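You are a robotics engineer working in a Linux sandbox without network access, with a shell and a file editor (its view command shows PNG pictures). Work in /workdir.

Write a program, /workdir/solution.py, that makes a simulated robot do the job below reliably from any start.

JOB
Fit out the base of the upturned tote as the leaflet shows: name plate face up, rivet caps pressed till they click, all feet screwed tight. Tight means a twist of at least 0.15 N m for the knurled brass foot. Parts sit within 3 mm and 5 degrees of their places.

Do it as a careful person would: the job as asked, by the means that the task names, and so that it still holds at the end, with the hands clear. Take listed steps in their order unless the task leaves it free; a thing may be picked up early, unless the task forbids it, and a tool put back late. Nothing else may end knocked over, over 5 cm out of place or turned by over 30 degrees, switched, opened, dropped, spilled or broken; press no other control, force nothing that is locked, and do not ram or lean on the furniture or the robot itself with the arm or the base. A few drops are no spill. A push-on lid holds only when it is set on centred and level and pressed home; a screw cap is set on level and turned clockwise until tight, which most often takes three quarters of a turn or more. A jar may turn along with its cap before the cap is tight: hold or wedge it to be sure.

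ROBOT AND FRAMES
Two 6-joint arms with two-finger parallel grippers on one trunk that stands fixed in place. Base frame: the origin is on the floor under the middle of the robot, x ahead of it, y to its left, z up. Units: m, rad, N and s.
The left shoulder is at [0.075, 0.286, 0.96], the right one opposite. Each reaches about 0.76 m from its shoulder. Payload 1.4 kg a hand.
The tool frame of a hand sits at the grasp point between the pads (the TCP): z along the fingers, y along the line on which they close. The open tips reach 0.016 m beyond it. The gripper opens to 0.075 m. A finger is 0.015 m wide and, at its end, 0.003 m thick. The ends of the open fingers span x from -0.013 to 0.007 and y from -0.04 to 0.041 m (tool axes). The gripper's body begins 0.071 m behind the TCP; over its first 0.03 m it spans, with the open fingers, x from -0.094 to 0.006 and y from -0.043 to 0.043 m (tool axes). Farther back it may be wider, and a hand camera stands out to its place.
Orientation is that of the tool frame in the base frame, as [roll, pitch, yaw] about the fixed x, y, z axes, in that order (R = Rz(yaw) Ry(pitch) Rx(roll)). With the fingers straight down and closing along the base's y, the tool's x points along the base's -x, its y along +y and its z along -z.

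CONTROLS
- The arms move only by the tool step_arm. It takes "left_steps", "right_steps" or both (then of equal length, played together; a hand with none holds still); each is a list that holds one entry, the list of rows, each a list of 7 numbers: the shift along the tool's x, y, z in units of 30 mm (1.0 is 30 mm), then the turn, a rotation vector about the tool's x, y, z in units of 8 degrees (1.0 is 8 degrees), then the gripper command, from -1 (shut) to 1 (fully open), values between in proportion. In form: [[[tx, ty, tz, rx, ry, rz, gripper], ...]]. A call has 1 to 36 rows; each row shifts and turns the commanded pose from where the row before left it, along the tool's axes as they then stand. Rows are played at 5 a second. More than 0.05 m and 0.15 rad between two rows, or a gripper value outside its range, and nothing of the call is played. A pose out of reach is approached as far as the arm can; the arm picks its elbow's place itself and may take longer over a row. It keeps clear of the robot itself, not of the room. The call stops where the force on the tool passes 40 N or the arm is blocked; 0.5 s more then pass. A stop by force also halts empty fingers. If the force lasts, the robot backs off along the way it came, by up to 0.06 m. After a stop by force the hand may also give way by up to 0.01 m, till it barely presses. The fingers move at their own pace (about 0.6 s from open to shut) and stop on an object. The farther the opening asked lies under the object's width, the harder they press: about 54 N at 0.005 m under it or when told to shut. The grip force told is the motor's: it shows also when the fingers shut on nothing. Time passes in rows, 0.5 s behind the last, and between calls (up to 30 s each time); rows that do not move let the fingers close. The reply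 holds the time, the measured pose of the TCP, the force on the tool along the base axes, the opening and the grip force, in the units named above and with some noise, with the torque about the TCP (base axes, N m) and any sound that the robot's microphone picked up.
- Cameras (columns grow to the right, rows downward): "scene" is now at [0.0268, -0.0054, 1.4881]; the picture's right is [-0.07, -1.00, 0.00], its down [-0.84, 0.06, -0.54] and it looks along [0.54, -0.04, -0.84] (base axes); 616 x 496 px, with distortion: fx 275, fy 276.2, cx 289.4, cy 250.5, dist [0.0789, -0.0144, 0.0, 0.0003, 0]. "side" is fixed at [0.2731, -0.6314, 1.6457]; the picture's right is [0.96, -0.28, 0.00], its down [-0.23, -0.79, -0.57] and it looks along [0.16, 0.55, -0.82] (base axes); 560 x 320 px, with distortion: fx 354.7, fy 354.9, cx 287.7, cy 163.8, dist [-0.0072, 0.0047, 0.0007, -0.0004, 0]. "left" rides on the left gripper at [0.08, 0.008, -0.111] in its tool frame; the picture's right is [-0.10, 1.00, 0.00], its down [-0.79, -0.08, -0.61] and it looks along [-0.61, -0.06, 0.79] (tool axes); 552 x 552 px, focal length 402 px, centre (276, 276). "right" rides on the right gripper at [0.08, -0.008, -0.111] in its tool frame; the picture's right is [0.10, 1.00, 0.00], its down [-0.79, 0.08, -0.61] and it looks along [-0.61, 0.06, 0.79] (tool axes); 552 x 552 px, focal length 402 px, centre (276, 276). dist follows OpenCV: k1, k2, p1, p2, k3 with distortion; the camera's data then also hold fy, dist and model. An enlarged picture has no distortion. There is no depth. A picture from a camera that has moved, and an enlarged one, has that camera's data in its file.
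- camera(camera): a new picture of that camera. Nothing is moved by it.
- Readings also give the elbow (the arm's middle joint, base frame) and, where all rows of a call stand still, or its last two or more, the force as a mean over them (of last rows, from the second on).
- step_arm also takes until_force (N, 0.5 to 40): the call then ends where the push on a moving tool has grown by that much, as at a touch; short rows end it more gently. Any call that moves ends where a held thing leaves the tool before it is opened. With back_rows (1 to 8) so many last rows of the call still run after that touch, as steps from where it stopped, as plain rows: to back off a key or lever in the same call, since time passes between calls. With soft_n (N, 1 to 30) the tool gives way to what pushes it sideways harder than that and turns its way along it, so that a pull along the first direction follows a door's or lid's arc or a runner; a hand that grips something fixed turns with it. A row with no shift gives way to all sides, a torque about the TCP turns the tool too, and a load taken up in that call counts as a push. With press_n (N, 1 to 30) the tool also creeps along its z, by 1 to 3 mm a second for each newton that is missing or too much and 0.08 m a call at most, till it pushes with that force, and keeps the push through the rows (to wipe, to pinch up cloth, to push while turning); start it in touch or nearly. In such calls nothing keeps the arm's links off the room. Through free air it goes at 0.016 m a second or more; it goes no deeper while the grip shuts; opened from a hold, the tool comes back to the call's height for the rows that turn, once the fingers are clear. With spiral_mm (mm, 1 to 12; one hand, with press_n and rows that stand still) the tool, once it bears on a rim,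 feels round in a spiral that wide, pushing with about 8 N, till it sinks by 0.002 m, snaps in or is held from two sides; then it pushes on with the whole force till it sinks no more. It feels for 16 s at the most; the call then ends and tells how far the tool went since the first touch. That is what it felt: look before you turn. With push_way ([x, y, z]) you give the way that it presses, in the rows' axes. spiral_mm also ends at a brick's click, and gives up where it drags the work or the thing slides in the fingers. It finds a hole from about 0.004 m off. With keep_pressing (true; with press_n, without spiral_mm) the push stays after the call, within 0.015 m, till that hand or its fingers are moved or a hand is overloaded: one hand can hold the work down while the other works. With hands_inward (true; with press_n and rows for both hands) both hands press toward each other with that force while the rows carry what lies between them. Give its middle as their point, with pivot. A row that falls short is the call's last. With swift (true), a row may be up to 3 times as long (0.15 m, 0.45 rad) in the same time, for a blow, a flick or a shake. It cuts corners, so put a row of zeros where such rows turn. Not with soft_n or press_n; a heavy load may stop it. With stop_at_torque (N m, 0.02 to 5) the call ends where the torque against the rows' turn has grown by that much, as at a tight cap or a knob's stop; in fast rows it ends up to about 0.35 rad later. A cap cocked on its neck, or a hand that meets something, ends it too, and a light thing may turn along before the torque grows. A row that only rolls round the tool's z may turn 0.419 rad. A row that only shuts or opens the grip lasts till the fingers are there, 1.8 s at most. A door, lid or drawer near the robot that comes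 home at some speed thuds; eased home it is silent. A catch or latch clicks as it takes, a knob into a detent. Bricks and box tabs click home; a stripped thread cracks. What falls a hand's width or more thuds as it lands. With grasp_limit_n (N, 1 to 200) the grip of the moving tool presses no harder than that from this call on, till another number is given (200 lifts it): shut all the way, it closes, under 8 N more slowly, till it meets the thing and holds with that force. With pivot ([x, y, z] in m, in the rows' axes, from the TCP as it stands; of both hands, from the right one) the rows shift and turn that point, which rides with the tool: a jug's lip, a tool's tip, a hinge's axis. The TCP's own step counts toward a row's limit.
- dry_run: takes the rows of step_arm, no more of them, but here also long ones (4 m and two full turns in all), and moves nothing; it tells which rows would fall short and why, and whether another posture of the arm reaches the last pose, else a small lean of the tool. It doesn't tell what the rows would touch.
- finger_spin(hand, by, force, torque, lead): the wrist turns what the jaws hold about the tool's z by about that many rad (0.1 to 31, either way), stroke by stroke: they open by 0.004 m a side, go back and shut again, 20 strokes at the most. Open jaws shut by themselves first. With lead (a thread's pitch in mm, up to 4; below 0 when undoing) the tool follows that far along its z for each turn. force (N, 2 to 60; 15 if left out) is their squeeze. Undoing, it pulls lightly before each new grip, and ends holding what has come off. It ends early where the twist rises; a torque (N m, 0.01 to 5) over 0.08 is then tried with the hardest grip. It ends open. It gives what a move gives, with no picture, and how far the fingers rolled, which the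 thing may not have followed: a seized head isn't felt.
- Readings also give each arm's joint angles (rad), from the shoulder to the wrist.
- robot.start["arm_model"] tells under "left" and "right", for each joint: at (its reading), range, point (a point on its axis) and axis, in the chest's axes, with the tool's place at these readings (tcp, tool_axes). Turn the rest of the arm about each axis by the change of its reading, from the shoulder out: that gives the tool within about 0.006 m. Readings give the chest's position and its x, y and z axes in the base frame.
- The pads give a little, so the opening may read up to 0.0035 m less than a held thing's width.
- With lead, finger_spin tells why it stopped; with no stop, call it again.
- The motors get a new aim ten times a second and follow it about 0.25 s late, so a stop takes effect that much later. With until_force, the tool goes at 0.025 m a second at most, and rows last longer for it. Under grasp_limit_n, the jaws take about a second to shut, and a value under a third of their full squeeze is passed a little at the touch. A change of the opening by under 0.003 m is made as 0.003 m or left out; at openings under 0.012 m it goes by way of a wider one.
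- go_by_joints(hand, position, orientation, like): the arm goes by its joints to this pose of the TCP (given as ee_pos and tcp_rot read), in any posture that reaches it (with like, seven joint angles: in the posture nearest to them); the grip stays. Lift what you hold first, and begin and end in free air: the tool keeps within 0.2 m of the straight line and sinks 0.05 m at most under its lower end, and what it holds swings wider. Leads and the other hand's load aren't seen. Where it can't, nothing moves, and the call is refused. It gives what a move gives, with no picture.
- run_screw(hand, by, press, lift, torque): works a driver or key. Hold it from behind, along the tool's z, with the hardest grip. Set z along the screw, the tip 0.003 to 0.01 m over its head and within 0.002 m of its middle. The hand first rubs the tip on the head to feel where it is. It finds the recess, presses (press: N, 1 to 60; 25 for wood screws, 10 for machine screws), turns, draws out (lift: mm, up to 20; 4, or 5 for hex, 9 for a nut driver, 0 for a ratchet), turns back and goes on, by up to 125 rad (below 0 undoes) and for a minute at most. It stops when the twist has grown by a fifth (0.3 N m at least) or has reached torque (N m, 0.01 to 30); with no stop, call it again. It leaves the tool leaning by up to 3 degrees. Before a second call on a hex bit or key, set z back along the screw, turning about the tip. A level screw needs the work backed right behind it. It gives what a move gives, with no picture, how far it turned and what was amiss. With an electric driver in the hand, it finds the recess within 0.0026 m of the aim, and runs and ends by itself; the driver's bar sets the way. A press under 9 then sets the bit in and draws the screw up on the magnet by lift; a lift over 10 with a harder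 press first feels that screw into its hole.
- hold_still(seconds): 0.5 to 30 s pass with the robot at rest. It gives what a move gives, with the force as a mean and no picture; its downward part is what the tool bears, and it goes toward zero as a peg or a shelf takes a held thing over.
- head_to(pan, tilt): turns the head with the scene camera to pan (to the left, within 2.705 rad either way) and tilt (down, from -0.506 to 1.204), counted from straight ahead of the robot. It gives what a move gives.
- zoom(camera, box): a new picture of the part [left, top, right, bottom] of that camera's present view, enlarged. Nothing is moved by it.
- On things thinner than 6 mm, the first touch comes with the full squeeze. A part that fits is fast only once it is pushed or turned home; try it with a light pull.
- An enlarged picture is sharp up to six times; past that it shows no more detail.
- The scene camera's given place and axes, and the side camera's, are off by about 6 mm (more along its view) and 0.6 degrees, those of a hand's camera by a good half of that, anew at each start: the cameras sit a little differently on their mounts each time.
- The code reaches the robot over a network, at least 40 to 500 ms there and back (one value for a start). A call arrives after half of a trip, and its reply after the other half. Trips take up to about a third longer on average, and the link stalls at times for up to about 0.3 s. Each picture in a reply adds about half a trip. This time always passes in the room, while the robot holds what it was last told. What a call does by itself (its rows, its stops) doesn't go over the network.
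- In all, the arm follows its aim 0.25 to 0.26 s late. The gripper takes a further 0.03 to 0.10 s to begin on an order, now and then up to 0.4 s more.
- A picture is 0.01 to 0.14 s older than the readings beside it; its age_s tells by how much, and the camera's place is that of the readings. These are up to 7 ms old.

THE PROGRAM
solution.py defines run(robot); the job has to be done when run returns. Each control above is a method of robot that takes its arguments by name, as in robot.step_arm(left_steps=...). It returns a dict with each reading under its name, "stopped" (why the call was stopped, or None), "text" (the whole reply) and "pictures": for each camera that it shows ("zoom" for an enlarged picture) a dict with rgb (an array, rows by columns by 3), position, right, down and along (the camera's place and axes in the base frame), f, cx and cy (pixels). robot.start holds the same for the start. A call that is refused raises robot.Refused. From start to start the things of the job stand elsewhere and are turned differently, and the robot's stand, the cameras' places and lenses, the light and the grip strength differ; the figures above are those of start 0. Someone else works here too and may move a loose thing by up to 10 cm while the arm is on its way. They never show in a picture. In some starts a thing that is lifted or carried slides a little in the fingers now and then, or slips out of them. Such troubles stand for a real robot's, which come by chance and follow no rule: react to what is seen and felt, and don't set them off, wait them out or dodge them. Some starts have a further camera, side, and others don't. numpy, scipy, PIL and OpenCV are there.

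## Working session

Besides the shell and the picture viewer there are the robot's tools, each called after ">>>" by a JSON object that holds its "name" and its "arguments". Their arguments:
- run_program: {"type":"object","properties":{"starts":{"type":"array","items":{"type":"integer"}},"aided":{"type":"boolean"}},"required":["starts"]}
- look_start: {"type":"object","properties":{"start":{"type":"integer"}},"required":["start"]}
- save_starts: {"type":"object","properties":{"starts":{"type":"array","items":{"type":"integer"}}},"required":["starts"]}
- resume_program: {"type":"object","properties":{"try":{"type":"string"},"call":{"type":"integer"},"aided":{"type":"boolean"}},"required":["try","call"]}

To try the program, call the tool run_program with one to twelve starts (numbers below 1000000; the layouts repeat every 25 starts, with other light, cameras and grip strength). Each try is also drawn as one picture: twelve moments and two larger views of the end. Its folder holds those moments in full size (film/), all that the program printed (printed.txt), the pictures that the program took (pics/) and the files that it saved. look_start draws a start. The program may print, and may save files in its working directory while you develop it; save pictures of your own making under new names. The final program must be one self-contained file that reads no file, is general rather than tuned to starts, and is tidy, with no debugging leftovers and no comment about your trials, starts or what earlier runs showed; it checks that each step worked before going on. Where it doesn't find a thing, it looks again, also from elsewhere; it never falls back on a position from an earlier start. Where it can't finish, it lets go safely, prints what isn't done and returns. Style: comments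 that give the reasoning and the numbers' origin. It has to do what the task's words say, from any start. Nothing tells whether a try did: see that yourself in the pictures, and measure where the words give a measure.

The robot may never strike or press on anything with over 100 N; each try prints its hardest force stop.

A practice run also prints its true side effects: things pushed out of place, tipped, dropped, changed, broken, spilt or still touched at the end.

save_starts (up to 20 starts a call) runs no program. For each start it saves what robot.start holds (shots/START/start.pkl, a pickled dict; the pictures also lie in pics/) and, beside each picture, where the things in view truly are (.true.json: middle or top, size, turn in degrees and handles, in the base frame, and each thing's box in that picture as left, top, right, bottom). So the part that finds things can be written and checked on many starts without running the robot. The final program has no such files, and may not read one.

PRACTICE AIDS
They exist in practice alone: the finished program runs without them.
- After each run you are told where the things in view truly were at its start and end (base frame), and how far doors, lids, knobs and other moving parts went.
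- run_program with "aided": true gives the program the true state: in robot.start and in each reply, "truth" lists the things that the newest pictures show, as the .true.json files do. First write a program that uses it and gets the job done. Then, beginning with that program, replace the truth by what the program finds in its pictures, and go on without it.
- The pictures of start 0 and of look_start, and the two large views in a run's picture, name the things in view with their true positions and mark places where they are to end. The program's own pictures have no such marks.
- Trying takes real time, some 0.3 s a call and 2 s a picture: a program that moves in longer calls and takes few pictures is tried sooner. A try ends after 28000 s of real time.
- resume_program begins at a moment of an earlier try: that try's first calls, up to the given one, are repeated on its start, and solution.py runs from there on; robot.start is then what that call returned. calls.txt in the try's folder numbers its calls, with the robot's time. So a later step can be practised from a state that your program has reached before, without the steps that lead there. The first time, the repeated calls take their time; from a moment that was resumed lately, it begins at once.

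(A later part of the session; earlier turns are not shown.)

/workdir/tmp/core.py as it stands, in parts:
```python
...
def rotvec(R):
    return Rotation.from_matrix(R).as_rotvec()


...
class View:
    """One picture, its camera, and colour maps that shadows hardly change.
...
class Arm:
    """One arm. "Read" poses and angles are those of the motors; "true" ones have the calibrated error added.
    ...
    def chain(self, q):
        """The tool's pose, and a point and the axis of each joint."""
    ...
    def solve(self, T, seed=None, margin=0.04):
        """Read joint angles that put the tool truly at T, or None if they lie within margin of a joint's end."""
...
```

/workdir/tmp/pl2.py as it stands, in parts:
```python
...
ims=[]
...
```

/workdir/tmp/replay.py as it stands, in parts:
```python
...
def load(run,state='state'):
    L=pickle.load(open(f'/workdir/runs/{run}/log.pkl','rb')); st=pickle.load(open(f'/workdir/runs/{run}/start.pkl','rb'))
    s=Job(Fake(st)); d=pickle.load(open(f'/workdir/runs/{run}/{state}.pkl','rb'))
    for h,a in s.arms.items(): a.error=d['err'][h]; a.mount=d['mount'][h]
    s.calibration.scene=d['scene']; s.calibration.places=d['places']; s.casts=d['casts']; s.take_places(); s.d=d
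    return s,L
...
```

View /workdir/tmp/fr.png

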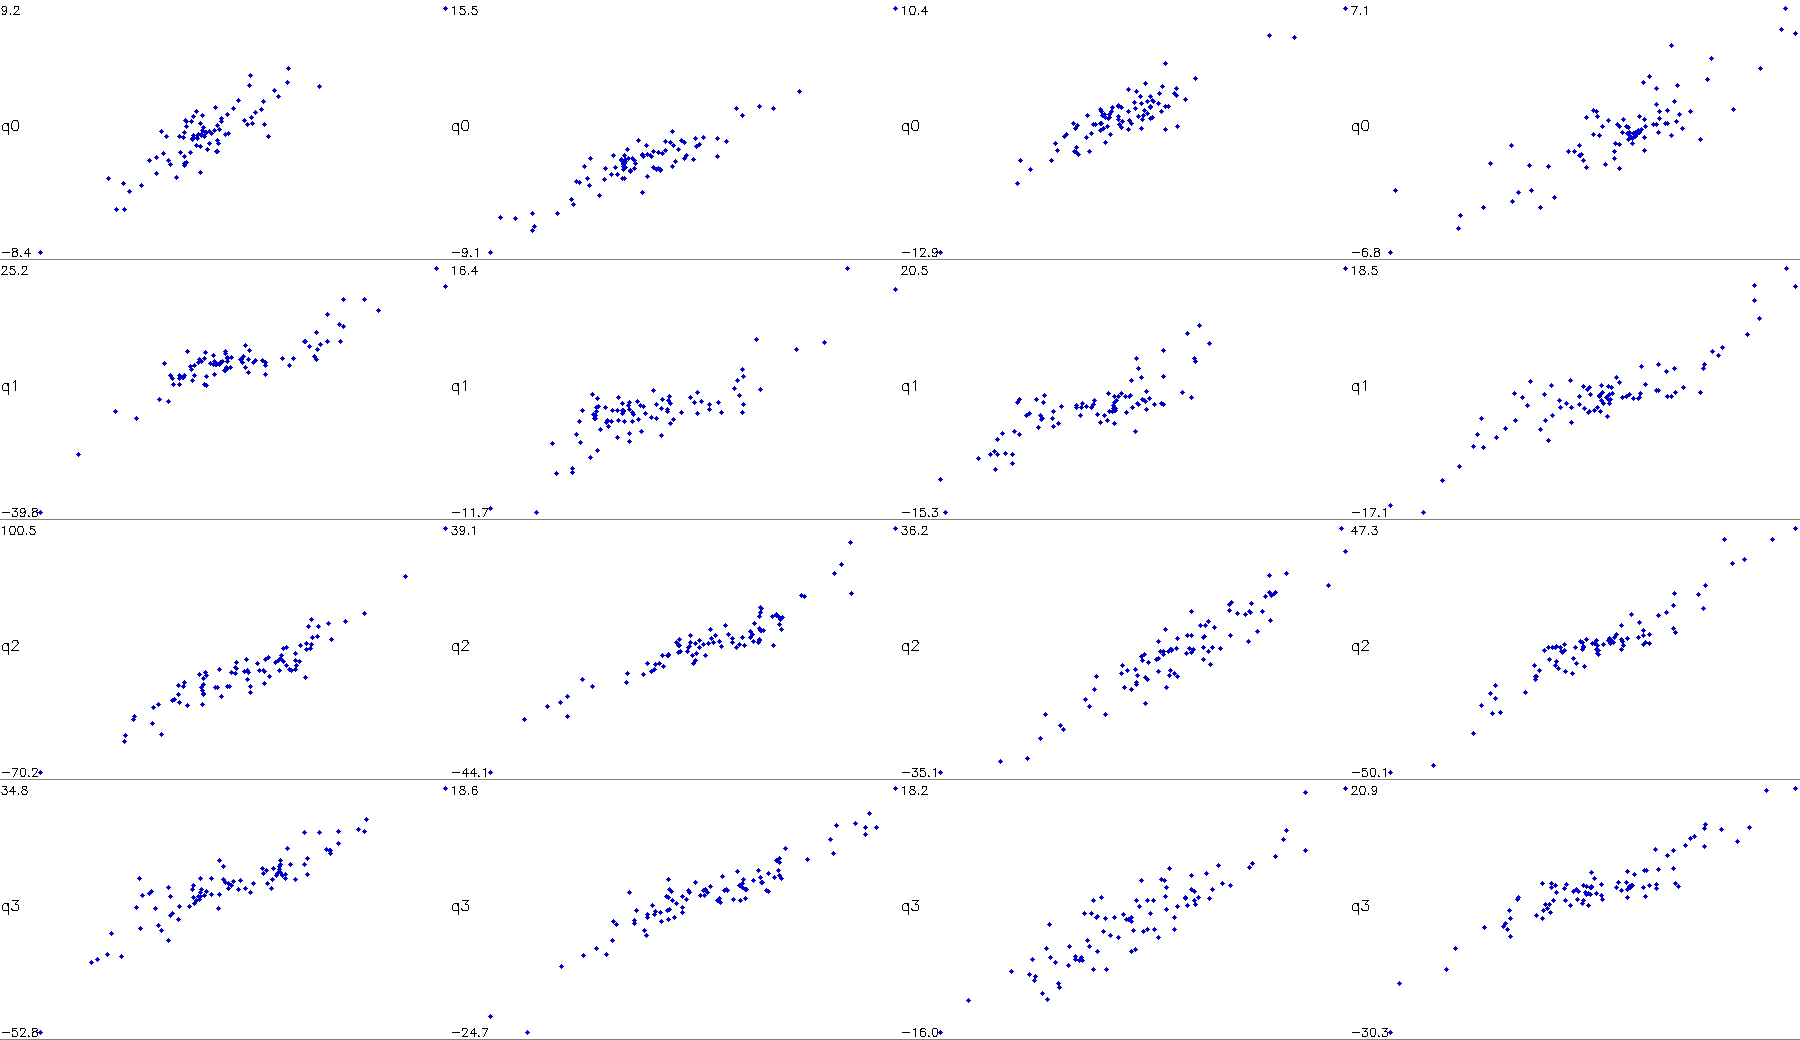

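```bash
cd /workdir && cat > tmp/fr4.py <<'E'
import sys,pickle; sys.path.insert(0,'/workdir/tmp')
from core import *
from scipy.optimize import minimize
np.set_printoptions(precision=2,suppress=True,linewidth=220)
sets=[]
for c,(st,hand) in enumerate(((7,'right'),(6,'left'))):
    out,start=pickle.load(open(f'/workdir/runs/038_start{st}/fr.pkl','rb'))
    arm=Arm(start,hand,View(start['pictures'][hand]))
    out=[o for o in out if o[0]!='go']
    for sl in (slice(0,90),slice(90,180)):
        o=out[sl]; q0=np.mean([x[4] for x in o],0); T,pts,ax=arm.chain(q0)
        J=np.vstack([np.cross(ax,T[:3,3]-pts).T,ax.T]); ref=o[0][3]
        f=lambda P:np.linalg.solve(J,np.r_[P[:3,3]-ref[:3,3],rotvec(P[:3,:3]@ref[:3,:3].T)])*1000
        Q=np.array([f(x[3]) for x in o]); QC=np.array([f(x[2]) for x in o]); QR=np.array([x[4]-o[0][4] for x in o])*1000
        sets.append((J,Q,QC,QR))
def res(d,mode,S=sets):
    E=[]
    for J,Q,QC,QR in S:
        s=np.zeros(6); e=[]
        for i in range(1,len(Q)):
            dc=QC[i]-QC[i-1]; t=s+dc; pred=t-np.clip(t,-d,d); dq=Q[i]-Q[i-1]
            if i>8: e.append((J@(pred-dq))[:3])
            s=np.clip(t-{'obs':dq,'read':QR[i]-QR[i-1],'open':0}[mode],-d,d)
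        E.append(np.array(e))
    return E
print('none',[e.std(0) for e in res(np.zeros(6),'open')])
for mode in ('open','obs','read'):
    r=minimize(lambda d:np.vstack(res(np.abs(d),mode)).var(0)@(1,1,.4),[1,7,5,3,1,2],method='Nelder-Mead',options=dict(maxfev=500))
    print(mode,np.abs(r.x),[e.std(0) for e in res(np.abs(r.x),mode)])
for S in sets:
    r=minimize(lambda d:np.vstack(res(np.abs(d),'open',[S])).var(0)@(1,1,.4),[1,7,5,3,1,2],method='Nelder-Mead',options=dict(maxfev=500))
    print(np.abs(r.x),res(np.abs(r.x),'open',[S])[0].std(0))
E
python3 tmp/fr4.py
```

```text
none [array([0.93, 0.84, 2.33]), array([1.09, 0.84, 1.94]), array([0.88, 1.  , 1.75]), array([0.91, 0.8 , 2.21])]
open [1.26 7.33 4.88 3.25 0.63 6.72] [array([0.7 , 0.66, 1.29]), array([0.67, 0.64, 1.  ]), array([0.71, 0.66, 0.91]), array([0.73, 0.76, 1.44])]
obs [ 1.36  8.16  5.02  2.93  0.52 19.37] [array([0.8 , 0.62, 1.46]), array([0.66, 0.63, 1.11]), array([0.78, 0.7 , 1.09]), array([0.77, 0.65, 1.47])]
read [ 1.48  7.86  4.42  2.27  0.6  24.02] [array([0.81, 0.63, 1.48]), array([0.68, 0.62, 1.1 ]), array([0.75, 0.69, 1.04]), array([0.81, 0.67, 1.54])]
[1.72 7.78 4.84 3.01 0.19 6.72] [0.7  0.65 1.27]
[1.26 7.4  5.34 2.8  0.44 6.16] [0.65 0.62 0.97]
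[2.34 7.07 4.41 3.59 0.26 2.41] [0.7  0.65 0.9 ]
[1.27 6.89 4.52 3.64 0.58 0.  ] [0.71 0.77 1.43]
```

```bash
cd /workdir && grep -E "dab|aim|seated|Fitting|DONE|kept|HEARD|STOPPED" runs/036_start6/printed.txt | cut -c1-260 | head -150
```

```text
kept state at call 58
kept found at call 111
Fitting a plate: the plate is not in the hand.
216 seated plate False [0.0, 0.0, 0.0] 0.0
251 aim [[0.1, 0.0], [0.1, -0.0]] over [[0.3, 0.7, 13.5], [0.3, 0.5, 13.4]]
254 dab [[-0.7, 1.7, 12.2], [-0.7, 1.4, 12.3]] [[-0.5, 1.9, 9.9], [-0.5, 1.8, 10.2]] [-0.1, 1.0, 10.5] 0.0 1
262 aim [[1.4, -0.6], [1.4, -0.6]] over [[0.6, -0.4, 14.3], [0.6, -0.8, 14.3]]
265 dab [[0.5, -0.8, 10.4], [0.5, -1.1, 10.4]] [[0.4, 0.0, 5.0], [0.4, -0.2, 5.1]] [0.1, -1.0, 5.5] 0.0 1
271 seated plate True [0.6, -0.5, 0.9] 0.9
271 DONE ('plate', [-0.9, -1.1, 0.5], 0.0, 0, 'bag', [0.387, -0.067, 0.818], -94.0, 0) t 524.7 cpu 44
kept plate0 at call 271
305 aim [[0.0, -0.1]] over [[0.4, -0.6, 11.8]]
309 dab [[0.4, -1.1, 9.2]] [[-0.3, 0.2, 4.6]] [-32.1, -0.2, 9.5] 240.0 2
315 seated cap True [-31.1, -0.3, 5.4] 2.2
329 HEARD : snap
333 seated cap True [-31.5, -0.2, 3.3] 0.5
333 DONE ('cap', [-30.1, -0.1, 8.5], 240.0, 0, 'bag', [0.387, -0.066, 0.818], -94.0, 0) t 597.0 cpu 45
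kept cap0 at call 333
358 aim [[0.0, -0.0]] over [[-0.1, -0.7, 11.7]]
362 dab [[-0.3, -0.5, 8.7]] [[0.2, -0.6, 5.4]] [31.1, -0.8, 9.5] -26.0 1
368 seated cap True [31.2, -0.5, 6.0] 0.6
382 HEARD : snap
386 seated cap True [31.0, -0.1, 4.2] 0.1
386 DONE ('cap', [31.1, -0.8, 8.5], -27.0, 0, 'bag', [0.387, -0.066, 0.818], -94.0, 0) t 656.6 cpu 47
kept cap1 at call 386
420 aim [[-0.3, -0.2], [-0.3, -0.1]] over [[-0.8, -0.5, 17.2], [-0.8, 0.1, 17.5]]
423 dab [[-0.2, -0.3, 13.5], [-0.2, 0.3, 13.4]] [[-0.3, 0.5, 5.8], [-0.3, 0.7, 5.5]] [0.4, 37.1, 8.5] -1.0 0
429 seated runner True [-0.9, 36.7, -0.9] 0.4
429 DONE ('runner', [0.5, 36.1, 1.5], 0.0, 0, 'bag', [0.387, -0.066, 0.818], -94.0, 0) t 712.7 cpu 49
kept runner0 at call 429
456 aim [[-0.0, -0.1], [-0.0, 0.1]] over [[0.4, 0.5, 18.2], [0.4, 0.9, 15.7]]
459 dab [[0.9, 1.6, 14.1], [0.9, 1.9, 11.5]] [[0.8, 1.0, 11.6], [0.8, 1.8, 7.5]] [0.5, -36.1, 9.5] 179.0 4
464 aim [[0.1, -0.5], [0.1, 0.2]] over [[0.1, -0.3, 16.2], [0.1, 0.9, 17.2]]
467 dab [[-1.1, 0.5, 12.4], [-1.1, 2.3, 13.8]] [[-0.1, -0.2, 7.4], [-0.1, 0.1, 7.1]] [-0.4, -37.1, 6.5] 179.0 3
473 seated runner True [-0.0, -37.2, -0.7] 0.4
473 DONE ('runner', [-0.4, -37.1, 1.5], 179.0, 0, 'bag', [0.387, -0.066, 0.818], -94.0, 0) t 765.3 cpu 51
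kept runner1 at call 473
498 STOPPED stopped in row 4 (left hand): the held thing left the tool; the commanded pose is now the measured one
Fitting a foot: the way was cut short: stopped in row 4 (left hand): the held thing left the tool; the commanded pose is now the measured one.
507 seated foot True [-86.0, 37.1, 11.0] 0.2
509 seated foot True [-86.1, 37.0, 11.4] 0.2
Fitting a foot: the foot is not on its pins.
520 seated foot True [-86.0, 37.3, 10.0] 0.4
522 seated foot True [-86.0, 37.1, 10.3] 0.8
526 seated foot True [-86.1, 37.0, 11.0] 0.1
539 seated foot True [-86.0, 37.1, 13.8] 0.2
Fitting a foot: the foot is not on its stud.
551 seated foot True [-86.1, 37.4, 13.3] 0.5
594 aim [[0.0, -0.0]] over [[0.3, 0.0, 13.7]]
598 dab [[0.1, 0.6, 11.1]] [[-0.1, 0.8, 10.5]] [-84.8, 37.2, 16.5] 83.0 0
607 aim [[0.8, -1.5]] over [[-0.3, -1.7, 14.2]]
611 dab [[-0.1, -1.6, 14.0]] [[-0.2, -1.9, 13.8]] [-84.7, 35.2, 20.5] 84.0 0
628 aim [[0.8, -1.3]] over [[0.9, -0.5, 18.8]]
632 dab [[0.4, 0.6, 13.9]] [[-0.2, 0.8, 10.3]] [-84.8, 37.2, 16.5] 86.0 0
641 aim [[1.3, -1.9]] over [[1.8, -1.1, 17.0]]
645 dab [[2.3, -0.0, 13.9]] [[2.4, -0.2, 14.2]] [-81.7, 36.4, 20.5] 86.0 1
662 aim [[0.8, -2.2]] over [[1.5, -1.9, 16.8]]
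666 dab [[1.9, -1.7, 14.4]] [[1.6, -1.7, 14.0]] [-82.6, 34.3, 20.5] 87.0 1
683 aim [[0.2, -1.4]] over [[0.5, -2.0, 14.4]]
687 dab [[0.5, -1.6, 14.1]] [[1.1, -1.9, 14.0]] [-82.6, 34.3, 20.5] 87.0 1
704 aim [[-0.6, -0.6]] over [[-1.0, -0.6, 14.7]]
708 dab [[-0.2, -0.2, 12.9]] [[-0.2, 0.5, 9.8]] [-84.9, 38.2, 16.5] 90.0 0
717 aim [[0.6, -1.7]] over [[0.7, -2.4, 14.2]]
721 dab [[0.7, -1.3, 13.8]] [[1.0, -1.6, 13.7]] [-83.7, 36.2, 20.5] 92.0 0
730 aim [[-1.3, -0.3]] over [[-2.2, 0.0, 13.6]]
734 dab [[-1.4, 0.8, 12.3]] [[-0.4, 0.5, 9.7]] [-84.9, 38.2, 16.5] 92.0 0
751 aim [[1.4, -3.5]] over [[2.0, -3.8, 17.8]]
755 dab [[1.1, -3.6, 13.4]] [[1.7, -3.6, 13.2]] [-82.5, 33.3, 20.5] 92.0 1
769 aim [[2.0, -2.8]] over [[2.0, -3.8, 14.2]]
773 dab [[2.6, -3.4, 13.7]] [[2.1, -3.4, 13.8]] [-82.6, 34.3, 20.5] 93.0 0
782 aim [[-0.5, -0.5]] over [[-0.4, 0.4, 17.3]]
786 dab [[1.2, 0.5, 13.6]] [[-0.1, 0.5, 9.8]] [-84.9, 38.2, 16.5] 93.0 0
803 aim [[-1.7, -0.2]] over [[-1.7, -0.9, 14.0]]
807 dab [[0.2, -0.0, 9.9]] [[-0.3, 0.5, 9.7]] [-84.9, 38.2, 16.5] 95.0 0
815 aim [[-2.5, -0.1]] over [[-2.5, 0.2, 15.4]]
819 dab [[-2.9, 0.6, 13.6]] [[-2.7, 0.2, 13.6]] [-86.9, 38.0, 20.5] 95.0 1
Fitting a foot: the foot does not go on.
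875 aim [[0.0, 0.1]] over [[0.6, 0.5, 17.4]]
879 dab [[0.0, 1.0, 12.3]] [[-0.3, 1.0, 11.8]] [-84.9, 38.2, 18.5] 228.0 1
889 aim [[0.2, -0.9]] over [[-0.1, -0.9, 16.4]]
893 dab [[0.3, 0.2, 12.0]] [[0.4, 0.6, 9.5]] [-84.9, 38.2, 16.5] 226.0 0
906 aim [[-0.3, -1.7]] over [[-0.9, -2.0, 16.0]]
910 dab [[-0.9, -1.5, 13.3]] [[-0.9, -1.8, 13.7]] [-85.7, 35.1, 20.5] 227.0 1
919 aim [[0.1, -1.4]] over [[-0.5, -1.3, 15.2]]
923 dab [[-0.1, -0.3, 12.7]] [[0.5, 0.4, 9.4]] [-84.8, 37.2, 16.5] 226.0 0
929 seated foot True [-85.5, 37.2, 8.5] 0.5
936 seated foot True [-85.7, 36.8, 9.5] 1.4
946 seated foot True [-85.8, 37.0, 9.1] 0.6
958 seated foot True [-86.2, 37.0, 9.0] 0.9
971 seated foot True [-85.7, 37.0, 8.2] 0.9
980 seated foot True [-86.0, 37.0, 8.2] 0.4
988 seated foot True [-85.9, 36.9, 8.0] 0.5
995 seated foot True [-85.9, 37.0, 7.6] 0.5
1008 seated foot True [-85.8, 37.0, 7.3] 0.3
1016 seated foot True [-85.9, 36.9, 7.1] 0.4
1024 seated foot True [-85.9, 37.0, 6.9] 0.3
1032 seated foot True [-85.9, 36.9, 6.7] 0.2
1045 seated foot True [-85.7, 37.0, 6.2] 0.5
1058 seated foot True [-85.9, 37.0, 6.3] 0.3
1069 seated foot True [-85.7, 36.9, 5.8] 0.8
1081 seated foot True [-85.6, 36.9, 5.6] 1.2
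1089 seated foot True [-85.7, 36.9, 5.8] 0.4
1090 DONE ('foot', [-84.8, 37.2, 12.5], 225.0, 0, 'bag', [0.386, -0.066, 0.818], -94.0, 0) t 1554.8 cpu 112
kept foot0 at call 1090
1120 aim [[0.0, 0.0]] over [[-1.1, 0.2, 16.3]]
1124 dab [[0.8, 0.4, 11.9]] [[1.2, 0.0, 10.8]] [-84.7, -36.0, 16.5] 5.0 0
1133 aim [[-1.7, -0.9]] over [[-1.6, 0.1, 15.0]]
1137 dab [[-2.0, -0.1, 14.7]] [[-1.6, 0.1, 15.0]] [-87.7, -36.2, 20.5] 4.0 0
1146 aim [[-0.9, -0.9]] over [[-0.8, -0.2, 17.1]]
1150 dab [[-1.8, 0.6, 14.9]] [[-1.4, 0.1, 15.0]] [-87.7, -36.2, 20.5] 4.0 0
1159 aim [[-0.3, -1.4]] over [[0.4, -1.1, 15.0]]
1163 dab [[1.7, -1.0, 10.4]] [[1.3, -0.2, 10.8]] [-84.7, -36.0, 16.5] 4.0 0
1179 aim [[-1.1, -1.3]] over [[-1.8, -2.0, 15.4]]
1183 dab [[-2.1, -1.7, 15.1]] [[-1.6, -2.1, 15.1]] [-87.5, -38.2, 20.5] 4.0 1
1191 aim [[-0.5, -1.1]] over [[-0.9, -0.5, 16.1]]
1195 dab [[-1.6, 0.2, 15.0]] [[-1.6, -0.0, 15.1]] [-87.7, -36.2, 20.5] 4.0 1
1202 aim [[-0.1, -1.4]] over [[-0.4, -1.0, 14.8]]
1206 dab [[0.7, -0.5, 10.7]] [[1.3, -0.2, 10.8]] [-84.7, -36.0, 16.5] 4.0 0
1214 aim [[-1.1, -1.7]] over [[-1.5, -2.3, 15.3]]
1218 dab [[-1.7, -2.3, 14.9]] [[-1.5, -2.3, 15.2]] [-87.5, -38.2, 20.5] 4.0 1
1230 aim [[-0.6, -1.1]] over [[-0.9, -0.4, 15.1]]
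1234 dab [[0.2, 0.2, 13.4]] [[1.3, -0.2, 10.9]] [-84.7, -36.0, 16.5] 4.0 0
1246 aim [[-1.3, -1.6]] over [[-1.8, -1.7, 16.2]]
1250 dab [[-2.8, -1.6, 15.3]] [[-2.1, -1.8, 15.3]] [-88.5, -38.3, 20.5] 4.0 1
1262 aim [[-0.4, -1.4]] over [[-0.7, -0.7, 15.6]]
1266 dab [[-1.3, 0.1, 15.1]] [[-1.0, -0.4, 15.2]] [-87.6, -37.2, 20.5] 4.0 1
1274 aim [[-0.1, -1.8]] over [[-0.3, -1.7, 15.4]]
1278 dab [[-0.9, -1.5, 15.2]] [[-0.4, -1.8, 15.1]] [-86.6, -38.1, 20.5] 4.0 1
1290 aim [[1.3, 0.4]] over [[0.5, 0.3, 15.5]]
1294 dab [[0.3, 0.2, 12.6]] [[1.3, -0.2, 11.0]] [-84.7, -36.0, 16.5] 4.0 0
1306 aim [[-0.2, -1.4]] over [[-0.6, -1.1, 15.4]]
1310 dab [[-0.1, -1.0, 13.9]] [[1.3, -0.1, 11.0]] [-84.6, -37.0, 16.5] 4.0 0
Fitting a foot: the foot does not go on.
1366 aim [[0.0, -0.0]] over [[-0.1, 0.8, 17.5]]
1370 dab [[-0.2, 0.2, 12.4]] [[0.3, -0.8, 10.0]] [-84.7, -36.0, 16.5] 217.0 0
1376 seated foot True [-85.8, -37.6, 9.6] 0.7
1383 seated foot True [-85.8, -37.4, 9.4] 0.3
1394 seated foot True [-85.8, -37.5, 9.2] 0.3
1402 seated foot True [-85.7, -37.5, 8.6] 0.3
1410 seated foot True [-85.8, -37.5, 8.1] 0.2
1418 seated foot True [-85.7, -37.6, 7.9] 0.1
1425 seated foot True [-85.8, -37.5, 7.4] 0.3
1433 seated foot True [-85.6, -37.5, 7.0] 0.3
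1444 seated foot True [-85.6, -37.3, 6.9] 0.1
1454 seated foot True [-85.6, -37.4, 6.5] 0.2
1464 seated foot True [-85.5, -37.3, 6.3] 0.6
1471 seated foot True [-85.6, -37.4, 5.8] 0.1
1483 seated foot True [-85.5, -37.1, 5.8] 0.5
1484 DONE ('foot', [-85.7, -36.1, 12.5], 215.0, 0, 'bag', [0.386, -0.066, 0.818], -94.0, 0) t 2049.7 cpu 133
kept foot1 at call 1484
```

```bash
cd /workdir && grep -E "dab|seated|Fitting|DONE|kept|HEARD|STOPPED|choose|spot" runs/036_start7/printed.txt | cut -c1-230 | head -90
```

```text
kept state at call 58
kept found at call 101
101 choose plate [431.7, -267.1, 757.0] right 0.18 5
105 spot plate 0.72 [1.4, -0.6, 0.0] 0
137 dab [[0.3, -1.0, 11.9], [0.2, -0.2, 11.3]] [[0.4, -0.9, 11.3], [0.4, -0.2, 11.1]] [-2.2, -0.6, 9.5] 181.0 0
148 dab [[0.3, -0.4, 11.2], [0.3, -0.0, 11.6]] [[0.1, -1.1, 11.4], [0.1, -0.1, 11.1]] [-2.2, -0.6, 9.5] 181.0 0
164 dab [[4.5, 0.8, 10.9], [4.5, 0.7, 11.2]] [[3.0, 0.2, 2.3], [3.0, 0.4, 2.0]] [1.0, -0.2, 1.5] 180.0 0
170 seated plate True [1.1, -0.1, 1.9] 0.9
170 DONE ('plate', [1.0, -0.2, 0.5], 180.0, 0, 'bag', [0.431, -0.071, 0.818], -169.0, 0) t 366.2 cpu 43
kept plate0 at call 170
170 choose cap [378.0, -266.4, 749.0] right 0.0 0
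174 spot cap 1.51 [-0.5, 0.2, 0.0] 0
213 dab [[-1.5, -1.5, 10.8]] [[-1.2, 0.1, 7.1]] [-31.6, 0.0, 10.5] -9.0 1
226 dab [[1.5, -0.4, 10.4]] [[1.6, -1.1, 10.4]] [-28.6, -0.5, 13.5] -10.0 1
235 dab [[-0.8, -0.1, 9.7]] [[-0.9, 0.0, 5.8]] [-30.6, -0.2, 9.5] -9.0 1
248 dab [[0.6, -3.1, 10.6]] [[0.9, -3.1, 10.4]] [-29.0, -2.5, 13.5] -10.0 1
269 dab [[-0.6, -2.0, 10.3]] [[-1.0, -0.3, 6.9]] [-30.6, -0.2, 10.5] -10.0 0
290 dab [[-0.3, 0.4, 9.4]] [[-0.6, 0.1, 5.7]] [-30.6, -0.2, 9.5] -10.0 1
311 dab [[1.3, 0.4, 9.8]] [[1.2, -0.0, 10.2]] [-28.4, 0.4, 13.5] -9.0 1
322 dab [[1.7, -2.0, 10.2]] [[1.5, -1.3, 9.9]] [-28.6, -0.5, 13.5] -10.0 0
335 dab [[-0.1, -0.9, 8.3]] [[-0.8, -0.2, 5.5]] [-30.6, -0.2, 9.5] -10.0 0
348 dab [[2.6, -0.7, 10.0]] [[2.6, -0.2, 10.1]] [-27.5, 0.2, 13.5] -10.0 0
361 dab [[-1.7, 1.0, 11.5]] [[-1.4, 0.5, 8.6]] [-31.4, 1.0, 12.5] -9.0 0
374 dab [[1.3, -0.4, 10.1]] [[1.8, -0.2, 10.1]] [-28.4, 0.4, 13.5] -11.0 0
385 dab [[1.6, -2.1, 10.0]] [[1.7, -2.1, 10.0]] [-28.8, -1.5, 13.5] -10.0 1
398 dab [[-1.0, 0.9, 8.4]] [[-0.8, 0.2, 5.5]] [-30.4, 0.8, 9.5] -10.0 1
Fitting a cap: the cap does not go on.
413 spot cap 1.39 [-0.1, -0.2, -2.9] 0
417 choose cap [413.6, -350.3, 749.0] right 0.0 0
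421 spot cap 1.36 [0.1, -0.2, 0.0] 0
461 dab [[0.1, 0.5, 8.7]] [[0.1, -0.3, 5.6]] [-30.4, 0.8, 9.5] 140.0 0
467 seated cap True [-31.2, 0.0, 5.5] 1.1
481 HEARD : snap
485 seated cap True [-31.3, -0.1, 4.2] 0.3
485 DONE ('cap', [-30.6, -0.2, 8.5], 141.0, 0, 'bag', [0.431, -0.071, 0.818], -169.0, 0) t 656.4 cpu 55
kept cap0 at call 485
485 choose cap [397.7, -203.6, 749.0] right 0.1 -10
493 spot cap -0.73 [16.1, -7.5, 3.7] 100
Fitting a cap: the cap is not where it was.
503 seated cap True [30.7, 0.3, -1.8] 0.9
505 seated cap True [30.8, -0.1, 5.1] 0.9
505 DONE ('cap', [-30.6, -0.2, 8.5], 141.0, 0, 'bag', [0.431, -0.071, 0.818], -169.0, 0) t 690.7 cpu 57
kept cap1 at call 505
505 choose runner [409.1, 238.9, 757.0] left 0.5 30
513 spot runner 1.2 [-0.7, 4.7, 0.0] 0
542 dab [[0.2, 0.4, 12.9], [0.2, 0.3, 13.2]] [[0.5, -0.5, 5.8], [0.5, -0.1, 5.8]] [-1.0, -36.5, 8.5] 180.0 1
548 seated runner True [0.9, -37.2, -1.3] 1.2
548 DONE ('runner', [1.0, -36.9, 1.5], 180.0, 0, 'bag', [0.431, -0.071, 0.818], -169.0, 0) t 755.6 cpu 63
kept runner0 at call 548
548 choose runner [472.7, 239.2, 757.0] left 1.19 30
553 spot runner 1.14 [1.7, 2.0, 0.0] 0
575 STOPPED stopped in row 8 (left hand): the held thing left the tool; the commanded pose is now the measured one
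Fitting a runner: the way was cut short: stopped in row 8 (left hand): the held thing left the tool; the commanded pose is now the measured one.
584 seated runner False [0.0, 37.0, 0.0] 0.0
597 choose runner [516.1, 72.3, 749.0] right 0.79 30
601 spot runner 1.14 [-2.8, -3.2, 0.0] 0
Fitting a runner: no runner is within reach.
Fitting a runner: no runner is within reach.
Fitting a runner: no runner is within reach.
Fitting a runner: no runner is within reach.
Fitting a runner: no runner is within reach.
Fitting a runner: no runner is within reach.
Fitting a runner: no runner is within reach.
```

```bash
cd /workdir && head -60 runs/036_start6/printed.txt | cut -c1-200 | tail -48; sed -n 150,215p runs/036_start6/calls.txt | cut -c1-150; ls runs/036_start6 | head -40
```

```text
94 search left 48.0 144.1
98 search right 36.2 100.9
101 search right 18.5 68.3
106 inspect foot right 1.08 [343.9, -323.9, 749.0] 0
111 inspect foot left 1.07 [541.5, -6.4, 749.0] 0
kept found at call 111
111 places [20.0, 3.6, 3.4, 4.2, 4.2, 3.6, 6.5, 4.2, 23.0, 4.4]
111 room [-37.0, 0.0] 0
111 aside foot [284.3, 147.3, 749.0] 0.0 0.0 False
111 aside cap [277.1, -250.6, 749.0] 0.0 0.0 False
111 aside foot [343.9, -323.9, 749.0] 0.0 0.0 False
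111 aside foot [541.5, -6.4, 749.0] inf 0.19 False
111 walk [[-37.0, 0.0, 0.0], [-37.0, 0.0, 0.0]]
125 swing [0.0, 0.0, 0.0] [0.0, 0.0, 8.0] [2.3, -3.6, 1.2]
126 swing [0.3, -1.2, 2.6] [0.0, 0.0, 9.5] [-8.2, 9.3, -13.3]
127 swing [-0.2, -1.6, 3.9] [-1.0, 0.2, 10.2] [5.8, -5.9, -8.2]
128 swing [-0.5, -1.8, 3.3] [-1.9, 0.5, 10.6] [-0.6, 3.5, -12.1]
129 swing [-0.7, -2.4, 3.8] [-2.7, 0.7, 11.1] [5.3, -4.7, -10.0]
130 swing [-1.8, -2.4, 3.3] [-3.7, 1.0, 11.4] [-4.6, 11.0, -15.1]
131 swing [-1.9, -2.6, 3.8] [-4.4, 1.3, 11.9] [3.1, 0.7, -12.0]
132 swing [-3.0, -2.8, 3.7] [-5.3, 1.5, 12.3] [6.9, -4.1, -10.8]
133 swing [-5.4, -2.5, 3.9] [-6.0, 1.8, 12.7] [6.6, -3.4, -11.4]
134 swing [-10.2, -0.9, 4.5] [-6.4, 2.0, 13.0] [11.7, -8.8, -8.4]
135 swing [-15.3, 0.1, 4.9] [-6.2, 1.9, 13.1] [13.3, -13.0, -10.3]
136 swing [-18.5, 1.5, 4.2] [-5.9, 1.9, 13.2] [7.2, -4.3, -10.8]
137 swing [-23.8, 3.2, 4.7] [-6.0, 1.8, 13.4] [9.8, -9.5, -8.9]
138 swing [-28.6, 4.4, 4.9] [-5.7, 1.6, 13.5] [12.4, -9.9, -10.9]
149 walk [[-3.7, -4.1, 0.0], [-34.8, -0.6, 0.0]]
161 swing [0.0, 0.0, 0.0] [0.0, 0.0, 8.0] [0.8, -0.1, 0.4]
162 swing [0.0, -0.3, 1.9] [0.0, 0.0, 9.5] [0.9, 0.0, -8.9]
163 swing [0.1, 0.1, 2.1] [0.0, 0.0, 10.4] [-4.0, 2.8, -12.1]
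164 swing [-0.4, -1.3, 2.6] [-1.0, -0.2, 11.3] [0.7, 1.6, -10.8]
165 swing [-1.1, -1.0, 2.5] [-1.8, -0.1, 12.0] [-0.3, 2.6, -12.9]
166 swing [-3.4, -1.4, 2.9] [-2.7, -0.3, 12.7] [-1.8, 2.3, -11.9]
167 swing [-6.6, -2.7, 2.8] [-3.0, -0.4, 13.4] [6.8, -4.1, -7.3]
168 swing [-12.9, -4.0, 3.4] [-3.2, -0.2, 14.0] [5.3, -2.3, -12.7]
169 swing [-16.7, -5.1, 3.9] [-2.7, -0.1, 14.5] [9.0, -5.2, -11.6]
170 swing [-19.1, -5.7, 3.7] [-2.7, 0.1, 14.9] [9.2, -6.0, -11.6]
171 swing [-24.3, -7.3, 4.0] [-3.1, 0.2, 15.3] [10.1, -5.2, -11.9]
172 swing [-25.4, -7.1, 3.7] [-2.8, 0.5, 15.6] [9.2, -5.4, -11.9]
173 swing [-30.4, -8.1, 3.3] [-3.5, 0.8, 16.0] [-1.1, 0.8, -14.3]
184 walk [[-1.7, 1.3, 0.0], [0.2, 1.2, 0.0]]
184 aside foot [284.3, 147.3, 749.0] 0.0 0.0 False
184 aside cap [277.1, -250.6, 749.0] 0.0 0.0 False
184 aside foot [343.9, -323.9, 749.0] 0.0 0.0 False
184 aside foot [541.5, -6.4, 749.0] 0.19 0.19 False
184 choose plate [457.3, -289.2, 757.0] right 0.17 -5
188 spot plate 1.05 [0.5, -0.0, 0.0] 0
150 364.4 s step_arm
151 372.3 s step_arm
152 373.7 s step_arm
153 374.6 s step_arm
154 374.7 s camera
155 376.1 s step_arm
156 376.9 s step_arm
157 377.8 s step_arm
158 378.6 s step_arm
159 379.5 s step_arm
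160 380.3 s step_arm
161 381.5 s step_arm
162 382.8 s step_arm
163 383.6 s step_arm
164 384.4 s step_arm
165 385.3 s step_arm
166 386.1 s step_arm
167 386.9 s step_arm
168 387.8 s step_arm
169 388.7 s step_arm
170 389.5 s step_arm
171 390.4 s step_arm
172 391.2 s step_arm
173 392.0 s step_arm
174 393.1 s step_arm
175 393.9 s step_arm
176 394.7 s step_arm
177 395.5 s step_arm
178 396.8 s step_arm
179 398.0 s step_arm
180 405.9 s step_arm
181 407.3 s step_arm
182 408.4 s head_to
183 408.6 s camera
184 408.9 s zoom
185 412.1 s step_arm
186 418.4 s step_arm
187 419.2 s step_arm
188 419.3 s camera
189 420.5 s step_arm
190 421.4 s step_arm
191 422.2 s step_arm
192 423.1 s step_arm
193 423.9 s step_arm
194 424.7 s step_arm
195 424.8 s camera
196 425.9 s step_arm
197 426.8 s step_arm
198 427.6 s step_arm
199 427.7 s camera
200 428.7 s step_arm
201 429.5 s step_arm
202 430.3 s step_arm
203 431.2 s step_arm
204 432.0 s step_arm
205 432.8 s step_arm
206 434.7 s step_arm
207 435.9 s step_arm
208 437.1 s step_arm
209 443.5 s step_arm
210 444.6 s head_to
211 444.7 s camera
212 445.1 s zoom
213 453.3 s step_arm
214 454.7 s step_arm
215 456.1 s step_arm
0270_set_plate.jpg
0271_done_plate.jpg
0314_set_cap.jpg
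0333_done_cap.jpg
0367_set_cap.jpg
0386_done_cap.jpg
0428_set_runner.jpg
0429_done_runner.jpg
0472_set_runner.jpg
0473_done_runner.jpg
0507_set_foot.jpg
0520_set_foot.jpg
0928_set_foot.jpg
1090_done_foot.jpg
1375_set_foot.jpg
1484_done_foot.jpg
1550_set_foot.jpg
1664_done_foot.jpg
1713_set_foot.jpg
1893_set_foot.jpg
2006_done_foot.jpg
calls.txt
cap0.pkl
cap1.pkl
film
film.png
foot0.pkl
foot1.pkl
foot2.pkl
foot3.pkl
found.pkl
log.pkl
pics
plate0.pkl
printed.txt
runner0.pkl
runner1.pkl
solution.py
start.pkl
state.pkl
```

```bash
cd /workdir && grep -A8 -E "^47[3-9] choose" runs/036_start6/printed.txt | cut -c1-200; sed -n 486,500p runs/036_start6/calls.txt | cut -c1-250; echo; sed -n 562,577p runs/036_start7/calls.txt | cut -c1-250; grep -E "^(55|56|57)[0-9] " runs/036_start7/printed.txt | cut -c1-200
```

```text
473 choose foot [284.3, 147.3, 749.0] left 0.0 0
478 spot foot 0.97 [-0.9, 2.5, 0.0] 0
497 going on 0.0 True 0
498 STOPPED stopped in row 4 (left hand): the held thing left the tool; the commanded pose is now the measured one
Fitting a foot: the way was cut short: stopped in row 4 (left hand): the held thing left the tool; the commanded pose is now the measured one.
507 seated foot True [-86.0, 37.1, 11.0] 0.2
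509 seated foot True [-86.1, 37.0, 11.4] 0.2
Fitting a foot: the foot is not on its pins.
520 seated foot True [-86.0, 37.3, 10.0] 0.4
486 787.5 s step_arm
487 788.3 s step_arm
488 788.5 s zoom
489 789.4 s step_arm
490 790.2 s step_arm
491 791.0 s step_arm
492 791.9 s step_arm
493 792.7 s step_arm
494 793.5 s step_arm
495 795.0 s step_arm
496 796.2 s step_arm
497 796.3 s zoom
498 798.5 s step_arm
499 799.6 s step_arm
500 807.0 s step_arm

562 782.1 s step_arm
563 783.0 s step_arm
564 783.1 s camera
565 784.1 s step_arm
566 784.9 s step_arm
567 785.8 s step_arm
568 786.6 s step_arm
569 787.5 s step_arm
570 788.4 s step_arm
571 790.5 s step_arm
572 791.8 s step_arm
573 791.9 s camera
574 800.3 s step_arm
575 803.5 s step_arm
576 804.5 s step_arm
577 812.4 s step_arm
553 spot runner 1.14 [1.7, 2.0, 0.0] 0
573 going on 0.85 True 30
575 STOPPED stopped in row 8 (left hand): the held thing left the tool; the commanded pose is now the measured one
```

```bash
cd /workdir && cat tmp/ins1.py; cat > tmp/l1.py <<'E'
import sys; sys.path.insert(0,'/workdir/tmp')
from replay import *
run=sys.argv[1]; L=pickle.load(open(f'/workdir/runs/{run}/log.pkl','rb')); ims=[]
for n in map(int,sys.argv[3:]):
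    l=min(L,key=lambda l:abs(l['n']-n)); im=cv2.resize(np.asarray(l['pic']['rgb'])[...,::-1],(552,552)); cv2.putText(im,str(l['n']),(5,25),0,.8,(0,255,255),2); ims.append(im)
    print(l['n'],l['cam'],l['width'],[(t['name'][-10:],t['centre'],t['yaw'],t['tilt']) for t in l['truth'] if sys.argv[2] in t['name']])
while len(ims)%3: ims.append(ims[0]*0)
cv2.imwrite('/workdir/tmp/o.png',np.vstack([np.hstack(ims[i:i+3]) for i in range(0,len(ims),3)]))
E
python3 tmp/l1.py 036_start6 plate 188 195 199 212 216 222
```

```text
import sys; sys.path.insert(0,'tmp')
from replay import *
sys.path.insert(0,'tools'); from mont import mont
exec(open('dev/common.py').read().split('class Dev')[0])
run=sys.argv[1]; kind={k.name:k for k in (FOOT,CAP,PLATE,RUNNER)}[sys.argv[2]]; ns=list(map(int,sys.argv[3:]))
s,L=load(run); ims=[]
for i,l in enumerate(L):
    if l['n'] in ns:
        v=view_of(s,l); nx=L[i+1]
        tool=v.T@l['M']; H=nx['H'] if nx['H'] is not None else l['H']
        k=1 if l['box'] is not None else 2
        img=None
        for kk,at in s.bench.pins(): img=draw(kk,v,nx['tote']@at,img,(255,0,0),k=k)
        if H is not None: img=draw(kind,v,tool@H,img,k=k)
        print(l['n'],l['box'] is not None,'tool',tool[:3,3],'tote',nx['tote'][:3,3],np.degrees(rotvec(nx['tote'][:3,:3]@rot_z(-heading(nx['tote'])))),'H',None if H is None else H[:3,3]*1000)
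        ims.append(img)
mont('tmp/m.jpg',ims,3,520)
188 right 0.0343 [('name plate', [0.458, -0.295, 0.758], -95.0, 0)]
195 right 0.0343 [('name plate', [0.458, -0.295, 0.758], -95.0, 0)]
199 right 0.0343 [('name plate', [0.458, -0.295, 0.758], -95.0, 0)]
212 scene None [('name plate', [0.459, -0.295, 0.758], -95.0, 0)]
216 right 0.0751 [('name plate', [0.459, -0.295, 0.758], -95.0, 0)]
222 scene None [('name plate', [0.459, -0.295, 0.758], -95.0, 0)]
```

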